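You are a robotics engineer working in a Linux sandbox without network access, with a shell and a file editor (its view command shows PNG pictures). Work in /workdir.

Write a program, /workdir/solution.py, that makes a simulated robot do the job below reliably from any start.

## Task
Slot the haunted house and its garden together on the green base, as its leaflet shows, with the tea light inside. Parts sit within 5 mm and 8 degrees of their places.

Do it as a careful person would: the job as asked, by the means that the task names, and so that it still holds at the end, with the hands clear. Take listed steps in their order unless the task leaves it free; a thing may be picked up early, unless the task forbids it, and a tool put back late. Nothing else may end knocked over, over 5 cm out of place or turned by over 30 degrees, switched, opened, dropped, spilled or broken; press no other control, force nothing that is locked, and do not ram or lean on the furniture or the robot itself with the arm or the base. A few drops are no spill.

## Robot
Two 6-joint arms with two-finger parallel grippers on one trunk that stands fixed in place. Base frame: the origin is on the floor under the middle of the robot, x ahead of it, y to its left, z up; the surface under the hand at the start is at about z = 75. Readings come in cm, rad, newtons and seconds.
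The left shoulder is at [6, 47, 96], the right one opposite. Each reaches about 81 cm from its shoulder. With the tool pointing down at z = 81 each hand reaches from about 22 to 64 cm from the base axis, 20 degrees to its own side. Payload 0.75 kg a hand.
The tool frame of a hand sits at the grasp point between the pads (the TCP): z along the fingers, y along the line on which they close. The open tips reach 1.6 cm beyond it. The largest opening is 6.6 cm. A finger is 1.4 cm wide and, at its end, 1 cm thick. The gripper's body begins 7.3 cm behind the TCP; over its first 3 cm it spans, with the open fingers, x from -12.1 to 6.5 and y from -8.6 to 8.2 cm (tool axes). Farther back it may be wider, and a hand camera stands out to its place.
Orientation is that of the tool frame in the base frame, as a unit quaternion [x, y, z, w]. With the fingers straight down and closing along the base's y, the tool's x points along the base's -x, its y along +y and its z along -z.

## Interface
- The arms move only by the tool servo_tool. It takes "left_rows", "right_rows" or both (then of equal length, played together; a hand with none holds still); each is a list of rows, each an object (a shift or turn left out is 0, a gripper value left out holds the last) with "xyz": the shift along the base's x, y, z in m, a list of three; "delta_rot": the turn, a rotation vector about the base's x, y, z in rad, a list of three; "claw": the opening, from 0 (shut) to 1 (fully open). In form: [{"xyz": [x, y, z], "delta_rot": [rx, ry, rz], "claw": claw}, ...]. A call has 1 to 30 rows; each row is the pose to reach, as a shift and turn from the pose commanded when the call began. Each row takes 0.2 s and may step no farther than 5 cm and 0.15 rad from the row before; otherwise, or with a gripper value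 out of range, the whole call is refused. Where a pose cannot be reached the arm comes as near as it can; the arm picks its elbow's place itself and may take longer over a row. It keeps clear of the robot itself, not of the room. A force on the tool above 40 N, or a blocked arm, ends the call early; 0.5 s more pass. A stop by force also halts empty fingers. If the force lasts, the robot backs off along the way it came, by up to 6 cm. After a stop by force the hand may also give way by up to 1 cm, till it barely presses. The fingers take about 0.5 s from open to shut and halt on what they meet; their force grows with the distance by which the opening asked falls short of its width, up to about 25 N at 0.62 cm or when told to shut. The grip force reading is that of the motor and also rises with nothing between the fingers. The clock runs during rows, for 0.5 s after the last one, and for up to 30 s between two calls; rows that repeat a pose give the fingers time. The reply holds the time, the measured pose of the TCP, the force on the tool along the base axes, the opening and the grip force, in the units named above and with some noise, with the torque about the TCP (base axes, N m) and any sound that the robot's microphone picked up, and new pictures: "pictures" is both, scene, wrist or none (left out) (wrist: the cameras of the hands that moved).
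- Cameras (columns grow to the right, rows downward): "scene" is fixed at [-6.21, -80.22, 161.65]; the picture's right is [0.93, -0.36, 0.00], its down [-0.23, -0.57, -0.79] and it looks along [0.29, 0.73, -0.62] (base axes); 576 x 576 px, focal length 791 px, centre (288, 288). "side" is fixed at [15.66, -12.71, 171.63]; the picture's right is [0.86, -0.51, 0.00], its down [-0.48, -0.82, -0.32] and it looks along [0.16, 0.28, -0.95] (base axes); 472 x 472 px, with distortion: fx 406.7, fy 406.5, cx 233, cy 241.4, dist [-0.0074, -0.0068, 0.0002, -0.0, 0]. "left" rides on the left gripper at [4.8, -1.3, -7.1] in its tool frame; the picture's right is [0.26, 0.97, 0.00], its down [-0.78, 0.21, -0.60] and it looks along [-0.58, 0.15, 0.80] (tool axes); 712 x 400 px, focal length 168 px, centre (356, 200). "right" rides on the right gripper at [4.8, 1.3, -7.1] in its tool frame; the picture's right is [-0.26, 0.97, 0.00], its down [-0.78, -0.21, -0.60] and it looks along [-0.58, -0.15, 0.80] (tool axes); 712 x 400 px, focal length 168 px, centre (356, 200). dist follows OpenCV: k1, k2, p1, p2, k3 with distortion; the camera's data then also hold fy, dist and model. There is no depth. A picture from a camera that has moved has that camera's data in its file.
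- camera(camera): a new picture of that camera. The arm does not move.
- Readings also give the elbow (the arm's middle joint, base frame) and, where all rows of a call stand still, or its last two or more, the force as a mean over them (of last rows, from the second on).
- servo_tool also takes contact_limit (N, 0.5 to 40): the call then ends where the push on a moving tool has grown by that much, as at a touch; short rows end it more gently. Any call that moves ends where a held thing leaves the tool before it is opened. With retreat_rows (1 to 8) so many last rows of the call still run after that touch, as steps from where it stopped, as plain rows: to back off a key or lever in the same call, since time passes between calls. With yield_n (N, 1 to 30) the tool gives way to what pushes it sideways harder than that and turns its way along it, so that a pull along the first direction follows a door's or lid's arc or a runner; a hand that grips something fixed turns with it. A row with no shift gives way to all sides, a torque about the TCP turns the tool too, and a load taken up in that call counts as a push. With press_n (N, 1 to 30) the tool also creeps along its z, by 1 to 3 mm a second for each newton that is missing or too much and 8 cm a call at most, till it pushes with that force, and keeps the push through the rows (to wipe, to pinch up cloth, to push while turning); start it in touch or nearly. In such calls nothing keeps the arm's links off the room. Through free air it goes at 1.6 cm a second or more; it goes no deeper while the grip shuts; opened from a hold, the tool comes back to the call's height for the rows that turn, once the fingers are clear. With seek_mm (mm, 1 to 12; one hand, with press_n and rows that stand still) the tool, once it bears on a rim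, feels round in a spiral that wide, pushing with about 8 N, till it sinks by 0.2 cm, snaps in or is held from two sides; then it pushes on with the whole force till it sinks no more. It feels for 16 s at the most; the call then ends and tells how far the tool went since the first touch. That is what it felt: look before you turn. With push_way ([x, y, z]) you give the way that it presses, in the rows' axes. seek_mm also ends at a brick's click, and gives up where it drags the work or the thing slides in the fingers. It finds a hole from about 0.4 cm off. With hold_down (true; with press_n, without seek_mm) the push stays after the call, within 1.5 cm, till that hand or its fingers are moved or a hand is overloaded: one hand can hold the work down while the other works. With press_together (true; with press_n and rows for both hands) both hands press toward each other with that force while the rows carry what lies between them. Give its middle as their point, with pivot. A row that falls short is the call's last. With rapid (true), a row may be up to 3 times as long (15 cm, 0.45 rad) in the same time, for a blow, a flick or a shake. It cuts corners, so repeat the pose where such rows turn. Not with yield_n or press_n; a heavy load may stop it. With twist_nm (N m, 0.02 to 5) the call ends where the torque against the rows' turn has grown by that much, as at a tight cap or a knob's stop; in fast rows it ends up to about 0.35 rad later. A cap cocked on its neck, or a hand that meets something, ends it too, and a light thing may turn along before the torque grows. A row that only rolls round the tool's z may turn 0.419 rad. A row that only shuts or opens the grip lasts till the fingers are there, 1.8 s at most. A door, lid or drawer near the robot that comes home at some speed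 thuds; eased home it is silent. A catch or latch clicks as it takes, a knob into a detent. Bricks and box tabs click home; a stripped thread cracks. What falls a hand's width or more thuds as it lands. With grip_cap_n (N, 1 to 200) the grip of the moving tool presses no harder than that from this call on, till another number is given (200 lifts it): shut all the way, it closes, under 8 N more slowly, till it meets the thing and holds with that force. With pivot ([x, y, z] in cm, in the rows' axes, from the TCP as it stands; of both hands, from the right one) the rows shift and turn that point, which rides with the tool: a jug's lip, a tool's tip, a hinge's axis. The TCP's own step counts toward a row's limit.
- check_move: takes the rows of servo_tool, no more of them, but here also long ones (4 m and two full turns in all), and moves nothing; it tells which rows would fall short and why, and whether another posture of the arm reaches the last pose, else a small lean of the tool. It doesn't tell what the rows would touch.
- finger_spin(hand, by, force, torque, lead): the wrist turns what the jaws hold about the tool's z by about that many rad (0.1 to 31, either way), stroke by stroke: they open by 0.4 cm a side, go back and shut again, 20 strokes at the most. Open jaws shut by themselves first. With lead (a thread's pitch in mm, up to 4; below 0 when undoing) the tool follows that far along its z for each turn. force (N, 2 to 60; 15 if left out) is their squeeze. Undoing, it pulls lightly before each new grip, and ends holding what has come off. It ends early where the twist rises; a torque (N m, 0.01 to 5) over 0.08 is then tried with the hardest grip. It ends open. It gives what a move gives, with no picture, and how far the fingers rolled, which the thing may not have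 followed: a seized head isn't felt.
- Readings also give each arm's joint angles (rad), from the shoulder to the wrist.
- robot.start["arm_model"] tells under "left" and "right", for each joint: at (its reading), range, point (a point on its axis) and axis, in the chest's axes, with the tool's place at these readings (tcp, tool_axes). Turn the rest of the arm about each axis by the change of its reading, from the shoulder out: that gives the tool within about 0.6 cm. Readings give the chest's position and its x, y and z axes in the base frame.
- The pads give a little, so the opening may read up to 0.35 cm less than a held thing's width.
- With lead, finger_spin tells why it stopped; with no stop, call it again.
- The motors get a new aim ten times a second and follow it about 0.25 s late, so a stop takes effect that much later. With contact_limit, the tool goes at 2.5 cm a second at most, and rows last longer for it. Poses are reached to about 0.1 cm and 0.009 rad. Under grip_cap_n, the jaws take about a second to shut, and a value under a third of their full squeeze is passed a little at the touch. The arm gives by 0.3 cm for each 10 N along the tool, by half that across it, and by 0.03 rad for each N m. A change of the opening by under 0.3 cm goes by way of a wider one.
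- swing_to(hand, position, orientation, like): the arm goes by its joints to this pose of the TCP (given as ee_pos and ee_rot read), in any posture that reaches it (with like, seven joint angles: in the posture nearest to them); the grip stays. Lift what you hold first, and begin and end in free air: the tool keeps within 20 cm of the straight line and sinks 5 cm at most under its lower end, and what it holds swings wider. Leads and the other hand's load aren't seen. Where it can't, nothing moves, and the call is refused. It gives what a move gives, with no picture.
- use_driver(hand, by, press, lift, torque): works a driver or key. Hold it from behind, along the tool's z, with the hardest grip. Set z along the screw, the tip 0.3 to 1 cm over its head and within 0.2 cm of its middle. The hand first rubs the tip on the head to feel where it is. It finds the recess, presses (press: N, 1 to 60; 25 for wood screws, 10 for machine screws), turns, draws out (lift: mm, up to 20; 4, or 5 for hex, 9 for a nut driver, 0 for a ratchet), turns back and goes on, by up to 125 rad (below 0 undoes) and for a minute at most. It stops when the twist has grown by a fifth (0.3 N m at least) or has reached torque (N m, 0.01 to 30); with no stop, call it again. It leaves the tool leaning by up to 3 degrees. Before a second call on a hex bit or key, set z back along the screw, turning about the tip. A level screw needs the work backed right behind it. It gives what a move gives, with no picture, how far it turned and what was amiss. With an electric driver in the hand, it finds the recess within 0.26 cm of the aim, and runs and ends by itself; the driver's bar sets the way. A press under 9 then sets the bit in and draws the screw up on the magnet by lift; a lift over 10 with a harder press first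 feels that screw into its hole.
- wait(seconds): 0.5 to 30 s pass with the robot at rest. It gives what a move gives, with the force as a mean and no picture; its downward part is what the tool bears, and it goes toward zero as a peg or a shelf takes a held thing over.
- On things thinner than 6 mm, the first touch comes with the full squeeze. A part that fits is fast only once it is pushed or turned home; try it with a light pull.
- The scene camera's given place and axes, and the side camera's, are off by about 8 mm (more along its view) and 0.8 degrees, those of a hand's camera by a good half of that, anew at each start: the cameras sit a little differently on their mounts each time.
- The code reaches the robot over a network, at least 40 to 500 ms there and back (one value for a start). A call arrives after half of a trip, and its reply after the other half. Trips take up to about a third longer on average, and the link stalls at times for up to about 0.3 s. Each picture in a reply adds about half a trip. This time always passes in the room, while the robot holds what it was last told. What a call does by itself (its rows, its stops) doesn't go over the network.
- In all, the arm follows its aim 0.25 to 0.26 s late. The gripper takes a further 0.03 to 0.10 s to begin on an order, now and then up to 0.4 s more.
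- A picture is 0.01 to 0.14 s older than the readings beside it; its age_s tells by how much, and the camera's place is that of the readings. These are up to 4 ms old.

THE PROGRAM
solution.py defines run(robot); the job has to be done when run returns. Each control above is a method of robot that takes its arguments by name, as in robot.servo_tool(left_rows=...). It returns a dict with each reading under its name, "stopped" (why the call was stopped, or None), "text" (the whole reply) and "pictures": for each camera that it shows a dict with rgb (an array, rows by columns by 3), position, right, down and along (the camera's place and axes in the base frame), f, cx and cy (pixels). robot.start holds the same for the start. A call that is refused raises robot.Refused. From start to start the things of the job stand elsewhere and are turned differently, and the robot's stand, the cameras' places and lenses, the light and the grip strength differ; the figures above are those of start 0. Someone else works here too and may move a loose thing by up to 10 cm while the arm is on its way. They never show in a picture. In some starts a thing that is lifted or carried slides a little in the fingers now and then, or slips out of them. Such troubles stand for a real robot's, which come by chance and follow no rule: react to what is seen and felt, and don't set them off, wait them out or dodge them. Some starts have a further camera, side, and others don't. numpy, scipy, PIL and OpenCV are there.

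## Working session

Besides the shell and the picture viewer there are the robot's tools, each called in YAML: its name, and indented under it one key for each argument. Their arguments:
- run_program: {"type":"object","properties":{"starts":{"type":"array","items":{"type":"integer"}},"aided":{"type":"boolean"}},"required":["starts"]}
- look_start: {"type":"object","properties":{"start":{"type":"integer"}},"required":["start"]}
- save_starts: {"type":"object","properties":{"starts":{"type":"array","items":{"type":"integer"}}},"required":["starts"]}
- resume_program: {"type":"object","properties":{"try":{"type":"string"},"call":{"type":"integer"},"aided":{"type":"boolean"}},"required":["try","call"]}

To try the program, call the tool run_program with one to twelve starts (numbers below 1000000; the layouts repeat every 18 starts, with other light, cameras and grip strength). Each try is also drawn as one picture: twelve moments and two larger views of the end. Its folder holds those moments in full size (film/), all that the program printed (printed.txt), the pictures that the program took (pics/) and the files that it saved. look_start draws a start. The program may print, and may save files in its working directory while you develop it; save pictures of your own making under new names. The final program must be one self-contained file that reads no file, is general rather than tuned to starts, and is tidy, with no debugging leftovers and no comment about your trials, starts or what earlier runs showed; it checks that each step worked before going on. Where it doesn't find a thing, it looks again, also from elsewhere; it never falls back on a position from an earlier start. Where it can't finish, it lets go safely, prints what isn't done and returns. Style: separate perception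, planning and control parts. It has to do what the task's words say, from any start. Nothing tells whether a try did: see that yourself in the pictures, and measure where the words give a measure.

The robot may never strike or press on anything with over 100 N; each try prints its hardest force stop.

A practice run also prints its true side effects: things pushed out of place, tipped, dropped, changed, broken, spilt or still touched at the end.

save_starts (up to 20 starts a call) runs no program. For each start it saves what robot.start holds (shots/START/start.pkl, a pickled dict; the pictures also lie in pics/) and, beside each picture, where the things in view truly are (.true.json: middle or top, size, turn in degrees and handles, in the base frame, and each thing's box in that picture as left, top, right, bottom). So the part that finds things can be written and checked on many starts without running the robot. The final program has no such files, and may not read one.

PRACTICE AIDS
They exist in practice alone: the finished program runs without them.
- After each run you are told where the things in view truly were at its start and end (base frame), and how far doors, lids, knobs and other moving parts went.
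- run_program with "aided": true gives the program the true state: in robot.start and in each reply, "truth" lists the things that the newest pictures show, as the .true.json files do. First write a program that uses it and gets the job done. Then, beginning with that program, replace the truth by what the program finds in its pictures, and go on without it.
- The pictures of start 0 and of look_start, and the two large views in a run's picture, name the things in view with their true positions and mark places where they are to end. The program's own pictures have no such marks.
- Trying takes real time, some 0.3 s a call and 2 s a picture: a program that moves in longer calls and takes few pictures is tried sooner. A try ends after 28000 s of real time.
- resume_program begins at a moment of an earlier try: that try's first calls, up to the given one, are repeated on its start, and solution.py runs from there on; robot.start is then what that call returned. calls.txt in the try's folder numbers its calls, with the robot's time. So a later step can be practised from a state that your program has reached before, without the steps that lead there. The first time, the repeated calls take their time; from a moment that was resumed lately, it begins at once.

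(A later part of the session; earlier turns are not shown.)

```bash
cd /workdir; ls dev; wc -l dev/src/*.py; for s in 52 56 68 36; do echo "== $s"; grep -nE "^[a-z ]+: |=====|STOP|TEXT" runs/016_start$s/trace.txt | cut -c1-220 | head -70; done
```

```text
a.png
an2.pkl
an2.py
an3.py
an4.pkl
an4.py
an5.py
b.png
b1.py
b2.py
b3.py
b4.py
ba0.pkl
ba0.py
bak
build.py
c.png
d1.py
d2.py
devblock.py
e1.py
e2.py
e3.py
e4.py
e5.py
e6.py
e7.py
ed.py
eng.py
f1.py
fake.py
fb.py
fb2.py
fb3.py
fb_a.pkl
fb_b.pkl
fing.py
geo.py
hooks.py
hull.py
i1.py
i2.pkl
i2.py
i3.py
i4.py
j1.py
j2.pkl
j2.py
j3.py
j4.py
k1.py
lawn0.py
leaf.py
lf.py
lib0.py
lk.py
m0.png
m1.png
model.pkl
mont.py
o1.txt
o2.txt
p1.py
p2.py
p3.py
p4.py
rect0.py
rect1.py
rect2.py
s1.py
show.py
src
t1.py
t10.py
t11.py
t12.py
t13.py
t14.py
t15.py
t2.py
t3.py
t4.py
t5.py
t6.py
t7.py
t8.py
t9.py
truth.py
w6.pkl
   185 dev/src/m0_geometry.py
   413 dev/src/m1_models.py
   665 dev/src/m2_perception.py
   511 dev/src/m3_planning.py
   164 dev/src/m4_control.py
   525 dev/src/m5_job.py
  2463 total
== 52
36:[23 109s] ===== tea light 
37:tea light: no grip was found for it
42:tea light: no grip was found for it
68:[62 188s] ===== door wall 
89:[94 250s] ===== rear wall 
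110:[120 294s] ===== first side wall 
126:[140 342s]    STOP stopped in row 1 (left hand): the force on the tool changed by as much as was asked; the commanded pose now li
133:[151 354s]    STOP stopped in row 1 (left hand): the force on the tool changed by as much as was asked; the commanded pose now li
142:[168 372s] ===== second side wall 
171:[210 432s] ===== roof 
198:[247 486s] ===== bat 
224:bat: it is not where it was
251:[321 637s] ===== forked tree 
294:[388 765s] ===== tall tree 
344:[464 912s] ===== gravestone 
407:[558 1090s] ===== ghost 
428:[588 1143s] ===== moon 
435:[599 1164s]    STOP stopped in row 4 (right hand): the held thing left the tool; the commanded pose is now the measured one
437:moon: it is not in the fingers
448:[611 1192s]    STOP stopped in row 5 (right hand): the held thing left the tool; the commanded pose is now the measured one
450:moon: it is not in the fingers
461:[628 1226s]    STOP stopped in row 4 (right hand): the held thing left the tool; the commanded pose is now the measured one
463:moon: it is not in the fingers
474:[643 1256s]    STOP stopped in row 5 (right hand): the held thing left the tool; the commanded pose is now the measured one
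476:moon: it is not in the fingers
489:[659 1285s]    STOP stopped in row 6 (right hand): the arm was blocked; the commanded pose is now the measured one
490:moon: the arm did not get through
491:moon: it is not in the fingers
504:[675 1322s]    STOP stopped in row 6 (right hand): the arm was blocked; the commanded pose is now the measured one
505:moon: the arm did not get through
507:moon: no way was found to put it down
508:[678 1327s]    STOP stopped in row 1 (right hand): the force on the tool changed by as much as was asked; the commanded pose now l
511:[680 1330s] ===== first pumpkin 
540:[715 1404s] ===== second pumpkin 
570:[760 1494s] ===== gate 
583:[782 1550s]    STOP stopped in row 1 (right hand): the force on the tool changed by as much as was asked; the commanded pose now l
622:[837 1628s] ===== first fence 
644:[868 1696s] ===== second fence 
== 56
35:[22 104s] ===== tea light 
42:tea light: it lies otherwise than it did
56:tea light: the fingers did not get round it
84:[89 280s] ===== door wall 
106:[116 343s] ===== rear wall 
127:[140 390s] ===== first side wall 
154:[181 464s] ===== second side wall 
181:[221 533s] ===== roof 
191:[231 554s]    STOP stopped in row 10 (left hand): the held thing left the tool; the commanded pose is now the measured one
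192:[231 554s]    TEXT heard: thud
193:roof: the arm did not get through
201:roof: it is not where it was
280:roof: it was not found
281:[319 907s] ===== forked tree 
331:[402 1080s] ===== tall tree 
384:[481 1237s] ===== gravestone 
406:[511 1302s] ===== ghost 
435:[548 1377s] ===== moon 
456:[583 1437s] ===== first pumpkin 
485:[625 1536s] ===== second pumpkin 
506:[654 1608s]    STOP stopped in row 1 (right hand): the force on the tool changed by as much as was asked; the commanded pose now l
514:[662 1622s] ===== gate 
535:[689 1676s] ===== first fence 
558:[719 1750s] ===== second fence 
== 68
49:[40 160s] ===== tea light 
50:tea light: no grip was found for it
55:tea light: no grip was found for it
66:tea light: the fingers did not get round it
77:tea light: the fingers did not get round it
88:tea light: the fingers did not get round it
93:tea light: no grip was found for it
98:tea light: no grip was found for it
109:tea light: the fingers did not get round it
110:[104 342s] ===== forked tree 
114:forked tree: it is not where it was
167:[171 503s] ===== tall tree 
223:[258 667s] ===== gravestone 
266:[319 788s] ===== ghost 
290:[353 857s] ===== moon 
313:[386 909s] ===== first pumpkin 
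340:[427 1005s] ===== second pumpkin 
370:[468 1090s] ===== gate 
391:[495 1153s] ===== first fence 
413:[523 1220s] ===== second fence 
== 36
28:[14 80s] ===== tea light 
35:tea light: the fingers did not get round it
61:[65 179s] ===== door wall 
83:[99 245s] ===== rear wall 
104:[130 300s] ===== first side wall 
113:[140 326s]    TEXT right hand out of reach, approached as far as the arm can: row 7 (row 7: the arm would meet the other arm; short by 1.3 cm and 0.07 rad)
114:[141 326s]    TEXT right hand out of reach, approached as far as the arm can: row 1 (row 1: the arm would meet the other arm; short by 1.7 cm and 0.105 rad)
115:[142 328s]    TEXT right hand out of reach, approached as far as the arm can: row 1 (row 1: the arm would meet the other arm; short by 1.8 cm and 0.122 rad)
116:[143 329s]    TEXT right hand out of reach, approached as far as the arm can: row 1 (row 1: the arm would meet the other arm; short by 1.8 cm and 0.122 rad)
117:[144 329s]    TEXT right hand out of reach, approached as far as the arm can: row 1 (row 1: the arm would meet the other arm; short by 0.9 cm and 0.087 rad)
118:[145 332s]    TEXT right hand out of reach, approached as far as the arm can: row 1 (row 1: the arm would meet the other arm; short by 1.3 cm and 0.0 rad)
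119:[146 333s]    TEXT right hand out of reach, approached as far as the arm can: row 1 (row 1: the arm would meet the other arm; short by 2.8 cm and 0.087 rad)
120:[147 334s]    TEXT right hand out of reach, approached as far as the arm can: row 1 (row 1: the arm would meet the other arm; short by 2.9 cm and 0.017 rad)
122:[148 335s]    TEXT right hand out of reach, approached as far as the arm can: row 1 (row 1: the arm would meet the other arm; short by 2.3 cm and 0.122 rad)
123:first side wall: the other arm could not make way
144:[182 385s] ===== second side wall 
171:[222 448s] ===== roof 
194:[251 508s] ===== bat 
218:[284 567s] ===== forked tree 
228:forked tree: the fingers met something
255:[324 665s] ===== tall tree 
306:[401 808s] ===== gravestone 
323:[430 864s]    STOP stopped in row 1 (left hand): the force on the tool changed by as much as was asked; the commanded pose now li
329:[435 872s] ===== ghost 
350:[469 933s] ===== moon 
371:[496 975s] ===== first pumpkin 
399:[535 1070s] ===== second pumpkin 
427:[570 1144s] ===== gate 
449:[603 1205s] ===== first fence 
471:[630 1260s] ===== second fence 
```

```bash
cd /workdir; cat dev/src/m5_job.py
```

```text
# ==================================================================================================
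# The job
# ==================================================================================================

LEAFLET_BY_RACK = pose(15.8, 24.1, -BOARD)
PUMPKINS = ("first pumpkin", "second pumpkin")
LOOSE = ("roof", "tea light", *PUMPKINS)
UNDER_ROOF = tuple(STEPS)[:5]
ATTEMPTS = 8

AT_TIPS = pose(*TIP)
GRASP_TOLERANCE = spread((0.2, 0.12, 0.15), (1.5, 3, 1.5))
PLATE_TOLERANCE = spread((0.07, 0.12, 0.22), (1.2, 1.5, 1.0))
ROUND_TOLERANCE = spread((0.08, 0.08, 0.22), (2.5, 2.5, 30))
HOVER = 0.5
FEELING, SEATING = 8.0, 12.0


def deviation(name, first, second):
    """The distance in cm and the angle in degrees between two poses of a part, apart from its symmetry."""
    shape = SHAPES[name]
    distance = np.linalg.norm(apply(first, shape.centre) - apply(second, shape.centre))
    if shape.round:
        return distance, angle_between(first[:3, 2], second[:3, 2])
    return distance, min(np.degrees(np.linalg.norm(to_twist(inverse(first @ spin) @ second)[3:]))
                         for spin in spins(name))


def spans(name, gap):
    """Whether shut fingers stand far enough apart to hold a part."""
    return gap > max(SHAPES[name].width - 0.9, 0.07)


class Job:
    """Puts the kit together, part by part, and checks each move in the pictures of both hands."""

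    def __init__(self, robot):
        self.world = World(robot.start)
        self.arms = Arms(robot, self.world)
        self.views, self.sightings = [], {}
        self.stations, self.failed = {name: [] for name in SHAPES}, []

    # ---- Looking -----------------------------------------------------------------------------

    def look(self, *sides, focus=None):
        """Takes pictures and updates the world from them, also for what was moved, the part in focus last."""
        world = self.world
        self.views, self.sightings = self.arms.pictures(sides), {name: [] for name in [*SHAPES, *SIDES]}
        for view in self.views:
            track(world, view, view.side)
        if "base" in world.local:
            self.sightings["base"] = track_base(world, self.views)
        for view in self.views:
            for name in [*world.things(), other(view.side)]:
                if name not in (focus, "base") and world.parent.get(name) not in SIDES:
                    self.sightings[name].append(track(world, view, name))
        for name in ("base", *LOOSE):
            seen = pooled(self.sightings[name])
            if seen.amount > 12 * SHAPES[name].radius and seen.share < 0.33 and world.parent[name] is None:
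                find(world, self.views, name, world.centre(name), least=CLEAR)
        if focus:
            self.sightings[focus] = [track(world, view, focus) for view in self.views]

    def confirm(self, name):
        """Whether the newest views show a thing. One that they don't show clearly is sought in them anew."""
        world, sightings = self.world, self.sightings[name]
        if any(sighting.clear for sighting in sightings):
            return True
        least = max([0.45] + [sighting.share for sighting in sightings if sighting])
        guess = world.parent[name], world.local[name]
        return find(world, self.views, name, world.centre(name), [guess], least) or any(sightings)

    def look_at_load(self, name, *sides):
        """Measures how a part sits in the fingers."""
        self.check_load(name)
        self.look(*sides)
        return measure_grip(self.world, self.views, name)

    def overhead(self, side, x, y, height=104.0):
        """Takes a hand high above a spot, or as near to it as the arm reaches."""
        chain, spot = self.world.chains[side], np.array([x, y, height])
        while (joints := reachable(chain, moved(HAND_DOWN, spot))) is None:
            spot += 0.08 * (chain.forward(parking(chain))[:3, 3] - spot)
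        self.go(side, joints, MAX_GAP)

    def survey(self):
        """Finds the boards, the leaflet and the loose parts, and calibrates the arms on the way."""
        world, views = self.world, []
        for spots in (((31, 26), (31, -16)), ((44, 24), (46, -14)), ((38, 12), (36, -28)), ((30, 40), (36, -4))):
            for side, spot in reversed(list(zip(SIDES, spots))):
                self.overhead(side, *spot)
            self.look(*SIDES)
            views += self.views
            for name in BOARDS:
                if name not in world.local:
                    find(world, views[-4:], name)
            if all(name in world.local for name in BOARDS) and len(views) > 2:
                break
        else:
            raise Setback("the base and the racks were not all found")
        world.put("leaflet", None, world.frame("garden rack") @ LEAFLET_BY_RACK, spread((0.5, 0.5, 0.05), (0.1, 0.3, 0.7)))
        for view in views:
            track(world, view, "leaflet")
        for name in LOOSE:
            find(world, views[-4:], name)
        for name in LOOSE:
            if name not in world.local:
                self.search(name)
            elif name in PUMPKINS:
                self.search(name, world.centre(name))

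    def views_of(self, spot, distances):
        """Looks at a spot from two sides with a free hand."""
        world, views = self.world, []
        free = [side for side in SIDES if not world.held(side)]
        for side in sorted(free * 2, key=lambda side: np.linalg.norm(world.chains[side].shoulder - spot)):
            taken = [world.frame(eye(view.side), view)[:3, 3] for view in views]
            if len(views) < 2 and (joints := search_viewpoint(world, side, spot, taken, distances)) is not None:
                self.go(side, joints, MAX_GAP)
                self.look(side)
                views += self.views
        return views

    def guesses(self, name):
        """The (parent, pose) at which a thing is believed to be, or was lately."""
        world = self.world
        present = [(world.parent[name], world.local[name])] if name in world.local else []
        return [*present, *self.stations[name][-2:], *([RACKED[name]] if name in RACKED else [])]

    def inspect(self, name, spot):
        """Whether a close look shows a thing near a spot."""
        views = self.views_of(spot, (15, 19, 26) if SHAPES[name].radius < 4 else (24, 29))
        return bool(views) and find(self.world, views, name, spot, self.guesses(name))

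    def search(self, name, last=None):
        """Looks for a thing where it last was, and then all over the bench. Returns whether it is found.

        What is seen from afar has to pass a close look, or else it is noted as a decoy.
        """
        world, decoys = self.world, []
        spots = [apply(world.frame(board), (x, y, 0)) for board, x, y in (
            ("base", 12, 2), ("garden rack", -12, 0), ("garden rack", 9, -8), ("garden rack", 12, 12),
            ("garden rack", -8, -10), ("wall rack", 9, -6), ("base", -6, 0), ("wall rack", -9, 0))]
        if last is not None:
            if self.inspect(name, last):
                return True
            decoys.append(last)
            spots.sort(key=lambda spot: np.linalg.norm((spot - last)[:2]))
        for spot in spots:
            views = self.views_of(spot, (24, 29))
            while views and len(decoys) < 6 and find(world, views, name, None, self.guesses(name), decoys=decoys):
                seen = world.centre(name)
                if self.inspect(name, seen):
                    return True
                decoys.append(seen)
        return False

    # ---- Moving ------------------------------------------------------------------------------

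    def go(self, side, joints, gap=None):
        """Takes an arm through free air to these joints; the other arm makes way if it has to."""
        world = self.world
        if joints is None:
            raise Setback("the place is out of reach")
        traveller = Traveller(world, side, gap)
        unhindered = Traveller(world, side, gap, with_other_arm=False).clearance(joints)
        stations = traveller.route(joints) if traveller.clearance(joints) >= min(unhindered, FREE) else None
        if stations is None:
            self.send_off(other(side))
            stations = Traveller(world, side, gap).route(joints)
        if stations is None or not self.arms.travel(side, stations, gap):
            raise Setback("the arm did not get through")

    def park(self, side):
        """Takes an arm out of the other's way. Returns whether it got there."""
        stations = Traveller(self.world, side).route(parking(self.world.chains[side]))
        return stations is not None and self.arms.travel(side, stations)

    def send_off(self, side):
        """Parks an arm, after the other one if that hems it in."""
        if not self.park(side) and not (self.park(other(side)) and self.park(side)):
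            raise Setback("the arm could not make way")

    def make_room(self, side, tool):
        """Sends the other arm off if it is near a pose that this one is about to take."""
        world, joints = self.world, self.world.chains[side].solve(tool)
        if joints is None:
            raise Setback("the place is out of reach")
        obstacles = Obstacles(world.supposing(side, joints), other(side))
        if obstacles.clearance(world.true_joints(other(side)), world.gaps[other(side)]) < FREE - 0.5:
            self.send_off(other(side))

    def withdraw(self, side, least=0.0, slanting=False):
        """Lifts a hand into free air, straight up or slanting away from what is near."""
        world = self.world
        start, traveller = world.frame(side), Traveller(world, side, with_other_arm=False)
        joints = traveller.free_above(start, least, traveller.slant(start) if slanting else 0)
        if joints is not None:
            top = world.chains[side].forward(joints)
            if top[2, 3] - start[2, 3] > 0.2:
                self.arms.line(side, top)

    def in_fingers(self, name):
        return self.world.parent[name] in SIDES and spans(name, self.world.gaps[self.world.parent[name]])

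    def check_load(self, name):
        if not self.in_fingers(name):
            raise Setback("it is not in the fingers")

    # ---- Taking ------------------------------------------------------------------------------

    def take(self, name, transfer):
        """Brings the fingers round a part, shuts them and lifts it clear."""
        world, arms, side = self.world, self.arms, transfer.side
        source, centre = world.frame(name), world.centre(name)
        planned = transfer.source @ transfer.grip

        def tool():
            if SHAPES[name].round:
                return moved(planned, world.centre(name) - centre)
            return world.frame(name) @ inverse(source) @ planned

        def watch_part():
            if world.parent[name] is None:
                lay(world, name, world.frame(name), 0.2, 2)
            self.look(side, focus=name)
            if not self.confirm(name):
                raise Setback("it is not where it was")
            distance, angle = deviation(name, world.frame(name), source)
            if distance > 1.0 or angle > 14:
                raise Setback("it lies otherwise than it did")

        self.make_room(side, planned)
        self.go(side, Traveller(world, side, opening(name), False).free_above(planned, 2), opening(name))
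        watch_part()
        top = apply(world.frame(name), SHAPES[name].corners)[:, 2].max() - apply(tool(), TIP)[2]
        arms.settle(side, moved(tool(), (top + 0.6) * UP), AT_TIPS, 2 * GRASP_TOLERANCE, 3)
        if not arms.line(side, tool(), 0.5, contact_limit=15):
            raise Setback("the fingers met something")
        if world.parent[name] is None:
            watch_part()
        if arms.settle(side, tool(), AT_TIPS, GRASP_TOLERANCE) > 3:
            raise Setback("the fingers did not get round it")
        self.stations[name].append((world.parent[name], world.local[name]))
        arms.grip(side, 0)
        if not spans(name, world.gaps[side]) or world.gaps[side] > SHAPES[name].width + 0.5:
            arms.grip(side, opening(name))
            raise Setback("the fingers did not shut on it")
        self.enter_grip(name, side)
        arms.line(side, moved(world.frame(side), 1.6 * UP), 0.4)
        self.withdraw(side)

    def enter_grip(self, name, side):
        """Notes that the fingers hold a part, which they have drawn into their middle."""
        world = self.world
        world.attach(name, side)
        middle = SHAPES[name].centre if SHAPES[name].round else pinch_frame(world, name)[:3, 3] * [0, 1, 1]
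        world.local[name] = moved(world.local[name], [0, -apply(world.local[name], middle)[1], 0])
        world.loosen(name, spread((0.1, 0.04, 0.1), (1.5, 3, 1.5)), pinch_frame(world, name))

    # ---- Putting -----------------------------------------------------------------------------

    def put(self, name, place):
        """Carries the held part to a place, feels it in and lets it go."""
        way = Descent(self.world, name, place)
        self.make_room(way.side, way.tool(0))
        self.go(way.side, way.top)
        self.check_load(name)
        self.watch(way)
        for entry, floor in zip(place.entries, [*(entry + 1.0 for entry in place.entries[1:]), None]):
            self.thread(way, entry, floor)
        if place.final and name in UNSTEADY:
            self.true_up(way)
        self.release(name, way.side, place)

    def watch(self, way):
        """Brings the other hand's camera to where it sees a held part above its entry."""
        world, helper = self.world, other(way.side)
        twins = [world.supposing(way.side, way.joints(height)) for height in (way.place.entries[0] + HOVER, 0)]
        obstacles = Obstacles(world, helper)
        for twin in twins:
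            obstacles.add_arm(twin, way.side)
        for joints in best_viewpoints(twins[0], helper, way.name, obstacles)[:4]:
            stations = Traveller(world, helper, MAX_GAP).route(joints)
            if stations is not None and self.arms.travel(helper, stations, MAX_GAP):
                return
        if not self.park(helper):
            raise Setback("the other arm could not make way")

    def thread(self, way, entry, floor):
        """Takes the part through an entry, down to a height or else home. After a miss it aims anew."""
        world, arms = self.world, self.arms
        for attempt, aside in enumerate((0, 0, 0.17, -0.17)):
            way.aside = aside
            self.line_up(way, entry)
            self.enter(way, entry)
            self.lower(way, floor, FEELING + attempt)
            way.aside = 0.0
            if way.height() < floor + 0.4 if floor else self.sits(way):
                return
            arms.relax(way.side)
            arms.line(way.side, moved(world.frame(way.side), (entry + 1.0 - way.height()) * UP), 0.5)
        raise Setback("it does not go in")

    def line_up(self, way, entry):
        """Brings the part to just above an entry, by turns of looking and correcting."""
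        world, arms, name, side, place = self.world, self.arms, way.name, way.side, way.place
        tolerance = (ROUND_TOLERANCE if SHAPES[name].round else PLATE_TOLERANCE) * (1 if entry else 2)
        board, before, chain = "base" if place.final else place.parent, place.frame(world), world.chains[side]
        for attempt in range(5):
            if not self.look_at_load(name, *([side] if attempt % 2 else [other(side), side])) and attempt > 1:
                raise Setback("it is not seen in the fingers")
            if entry == place.entries[0] and deviation(name, world.local[name], way.grip)[1] > 12:
                raise Setback("it has turned in the fingers")
            if not self.confirm(board):
                self.withdraw(side)
                self.search(board, world.centre(board))
                raise Setback("its place was not seen")
            if np.linalg.norm((place.frame(world) - before)[:3, 3]) > 1.5:
                raise Setback("its place has moved")
            aim = chain.forward(chain.swung(way.joints(entry), HOVER))
            miss = arms.miss(side, aim, way.foot())
            if np.linalg.norm(miss[:2]) > 0.7 or np.abs(miss / tolerance)[3:].max() > 4:
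                arms.settle(side, way.tool(max(way.height(), entry + 1.0)), way.foot(), 3 * tolerance, 2)
            left = arms.settle(side, aim, way.foot(), tolerance, 5, entry > 0)
            if left < 1.5 and np.abs(miss / tolerance).max() < 4:
                return

    def enter(self, way, entry):
        """Dips the part to the level of an entry and, unless it is in, takes out the drift of the dip."""
        arms, side = self.arms, way.side
        for _ in range(3):
            above = way.height() - entry
            if above < 0.2 or not arms.dip(side, above + 0.1, contact_limit=8):
                break
        if entry and way.height() > entry - 0.3 and arms.push(side) < FEELING - 2:
            inward = unit((self.world.chains[side].shoulder - self.world.centre(way.name)) * [1, 1, 0])
            window = spread((0.13, 0.13 if SHAPES[way.name].round else 0.19, 0.25), (4, 4, 3))
            arms.settle(side, moved(way.tool(way.height()), 0.05 * inward), way.foot(), window, 4)

    def lower(self, way, floor, force):
        """Lowers the part in short steps till it is at a height, or resists with about this force."""
        arms, side = self.arms, way.side
        start, top = self.world.frame(side), way.height()
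        height, aimed, progress = top, top, 1.0
        while height > (floor + 0.25 if floor else -0.8) and height - aimed < 1.2:
            seating = way.name not in UNSTEADY and height < min(0.45, way.place.entries[-1] / 2)
            step = ((SEATING if seating else force) - arms.push(side)) / STIFFNESS
            if step < 0.15 and progress < 0.1:
                return
            aimed -= np.clip(step, 0.15, 0.45)
            free = arms.line(side, moved(start, (aimed - top) * UP), 0.45, True, contact_limit=15)
            self.check_load(way.name)
            height, progress = way.height(), height - way.height()
            if not free:
                return

    def sits(self, way):
        """Whether the held part is home. The push may have shifted the base and the parts near it a little."""
        world, name = self.world, way.name
        world.loosen("base", spread((0.05, 0.05, 0.005), (0.01, 0.01, 0.2)))
        for part in contents(world, "base"):
            if np.linalg.norm(world.centre(part) - world.centre(name)) < 9:
                world.loosen(part, JOSTLED)
        self.look_at_load(name, other(way.side), way.side)
        home, shape = way.place.frame(world), SHAPES[name]
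        distance, angle = deviation(name, world.frame(name), home)
        across = apply(inverse(home) @ world.frame(name), (0, 0, shape.foot[1] / 2))[0] * (shape.kind == "plate")
        return way.height() < 0.3 and distance < 0.65 and abs(across) < 0.3 and angle < (14 if shape.round else 8)

    def true_up(self, way):
        """Draws the roof, or the bat and the roof with it, to the middle of the play along the ridge."""
        world, arms, name, side = self.world, self.arms, way.name, way.side
        for _ in range(3):
            middle = apply(world.frame("base") @ STEPS[name], SHAPES[name].centre)
            ridge = world.frame("base")[:3, 0]
            miss = (middle - world.centre(name)) @ ridge
            if abs(miss) < 0.17:
                return
            arms.relax(side)
            arms.settle(side, moved(world.frame(side), miss * ridge + 0.05 * UP), AT_TIPS, spread(0.11, 2), 3)
            if "roof" in contents(world, "base"):
                world.loosen("roof", 2 * JOSTLED)
            self.look_at_load(name, other(side), side)

    def release(self, name, side, place):
        """Opens the fingers, draws them off and checks that the part stays."""
        world, arms = self.world, self.arms
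        board = "base" if place.final else place.parent
        seat = world.within(place.parent, board) @ place.local
        self.stations[name].append((board, seat))
        arms.relax(side)
        arms.grip(side, opening(name, releasing=True))
        world.put(name, board, seat, spread(0.15, 4 if SHAPES[name].round else 2))
        self.withdraw(side, 1.0, slanting=True)
        self.look(other(side), side, focus=name)
        if not self.confirm(name):
            raise Setback("it did not stay where it was put")
        if place.final and self.in_place(name):
            world.put(name, board, seat if SHAPES[name].round else world.within(name, board), SEATED)

    # ---- The steps ---------------------------------------------------------------------------

    def in_place(self, name):
        if name not in self.world.local or self.world.parent[name] in SIDES:
            return False
        distance, angle = deviation(name, self.world.within(name, "base"), STEPS[name])
        return distance < 0.46 and angle < (20 if name in PUMPKINS else 7.5)

    def advance(self, name, aside=False):
        """Moves a part one leg on: to its place, to where it can be gripped anew, or aside."""
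        world = self.world
        if world.parent[name] not in SIDES:
            transfer = plan_transfer(world, name, self.failed, aside and built_up(world, name))
            if transfer is None:
                raise Setback("no grip was found for it")
            self.failed.append((transfer.side, transfer.grip))
            self.take(name, transfer)
        self.look_at_load(name, world.parent[name])
        transfer = plan_transfer(world, name, (), aside and built_up(world, name))
        if transfer is None:
            raise Setback("no way was found to put it down")
        self.put(name, transfer.place)
        self.failed.clear()

    def recover(self, name):
        """Lifts the hands clear and finds out where a part is. Returns whether that is known."""
        world, last = self.world, None
        held = name in world.local and self.in_fingers(name)
        if name in world.local:
            last = world.centre(name)
            if world.parent[name] in SIDES and not held:
                last[2] = ground(world, last)[0]
                world.forget(name)
        for side in SIDES:
            self.withdraw(side)
        return held or self.search(name, last) or self.search(name)

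    def fit(self, name, unsure=False, aside=False):
        """Takes a part to its place or aside, and starts afresh after a setback. Returns whether it got there."""
        self.failed.clear()
        for _ in range(ATTEMPTS):
            try:
                if (unsure or name not in self.world.local or name in PUMPKINS) and not self.recover(name):
                    print(f"{name}: it was not found")
                    break
                if not self.in_place(name):
                    self.advance(name, aside)
                if aside or self.in_place(name):
                    return True
                unsure = False
            except Setback as setback:
                print(f"{name}: {setback}")
                unsure = True
        self.let_go(name)
        return False

    def review(self, names):
        """Looks at the house from several sides. Returns those of the parts that don't show in their places.

        The roof hides much of the walls, and bears witness for them by sitting right.
        """
        world, sightings, taken = self.world, {name: [] for name in names}, []
        for side in SIDES * 2:
            joints = search_viewpoint(world, side, apply(world.frame("base"), (0, 0, 5)), taken, (22, 27))
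            if joints is not None:
                self.go(side, joints, MAX_GAP)
                self.look(side)
                taken.append(world.frame(eye(side))[:3, 3])
                for name in names:
                    sightings[name] += self.sightings[name]
        shown = [name for name in names if any(sightings[name]) and self.in_place(name)]
        hidden = UNDER_ROOF if "roof" in shown else ("tea light",)
        return [name for name in names if name not in (*shown, *hidden)]

    def pair_pumpkins(self):
        """Gives the left hole to the pumpkin that lies nearer to the left arm."""
        world = self.world
        if all(name in world.local for name in PUMPKINS):
            first, second = (np.linalg.norm(world.centre(name) - world.chains["left"].shoulder) for name in PUMPKINS)
            if second < first:
                world.swap(*PUMPKINS)

    def let_go(self, name):
        """Sets a part that is still held down on a free spot."""
        world, arms = self.world, self.arms
        if name in world.local and (side := world.parent[name]) in SIDES:
            with contextlib.suppress(Setback):
                for place in spare_ground(world, name, most=1)[:1]:
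                    spot = moved(world.frame(side), place.frame(world)[:3, 3] - world.frame(name)[:3, 3])
                    self.go(side, Traveller(world, side, with_other_arm=False).free_above(spot, 2))
            lowest = apply(world.frame(name), SHAPES[name].corners)[:, 2].min()
            arms.line(side, moved(world.frame(side), (TABLE_Z - lowest) * UP), 0.5, contact_limit=8)
            arms.grip(side, opening(name, releasing=True))
            world.attach(name, None)
            self.withdraw(side, 1.0)

    def run(self):
        world, done = self.world, []
        try:
            self.survey()
            self.pair_pumpkins()
            for name in PUMPKINS:
                if name in world.local and hemmed_in(world, name):
                    self.fit(name, aside=True)
            for name in STEPS:
                if NEEDS.get(name) in (None, *done) and self.fit(name):
                    done.append(name)
            for name in self.review(done):
                print(f"{name}: it does not show in its place")
                done.remove(name)
                if NEEDS.get(name) in (None, *done) and self.fit(name, unsure=True):
                    done.append(name)
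            for side in SIDES:
                self.send_off(side)
        except Setback as setback:
            print(setback)
        left = [name for name in STEPS if name not in done]
        print("Not done: " + ", ".join(left) if left else "All parts are in their places.")


def run(robot):
    Job(robot).run()
```

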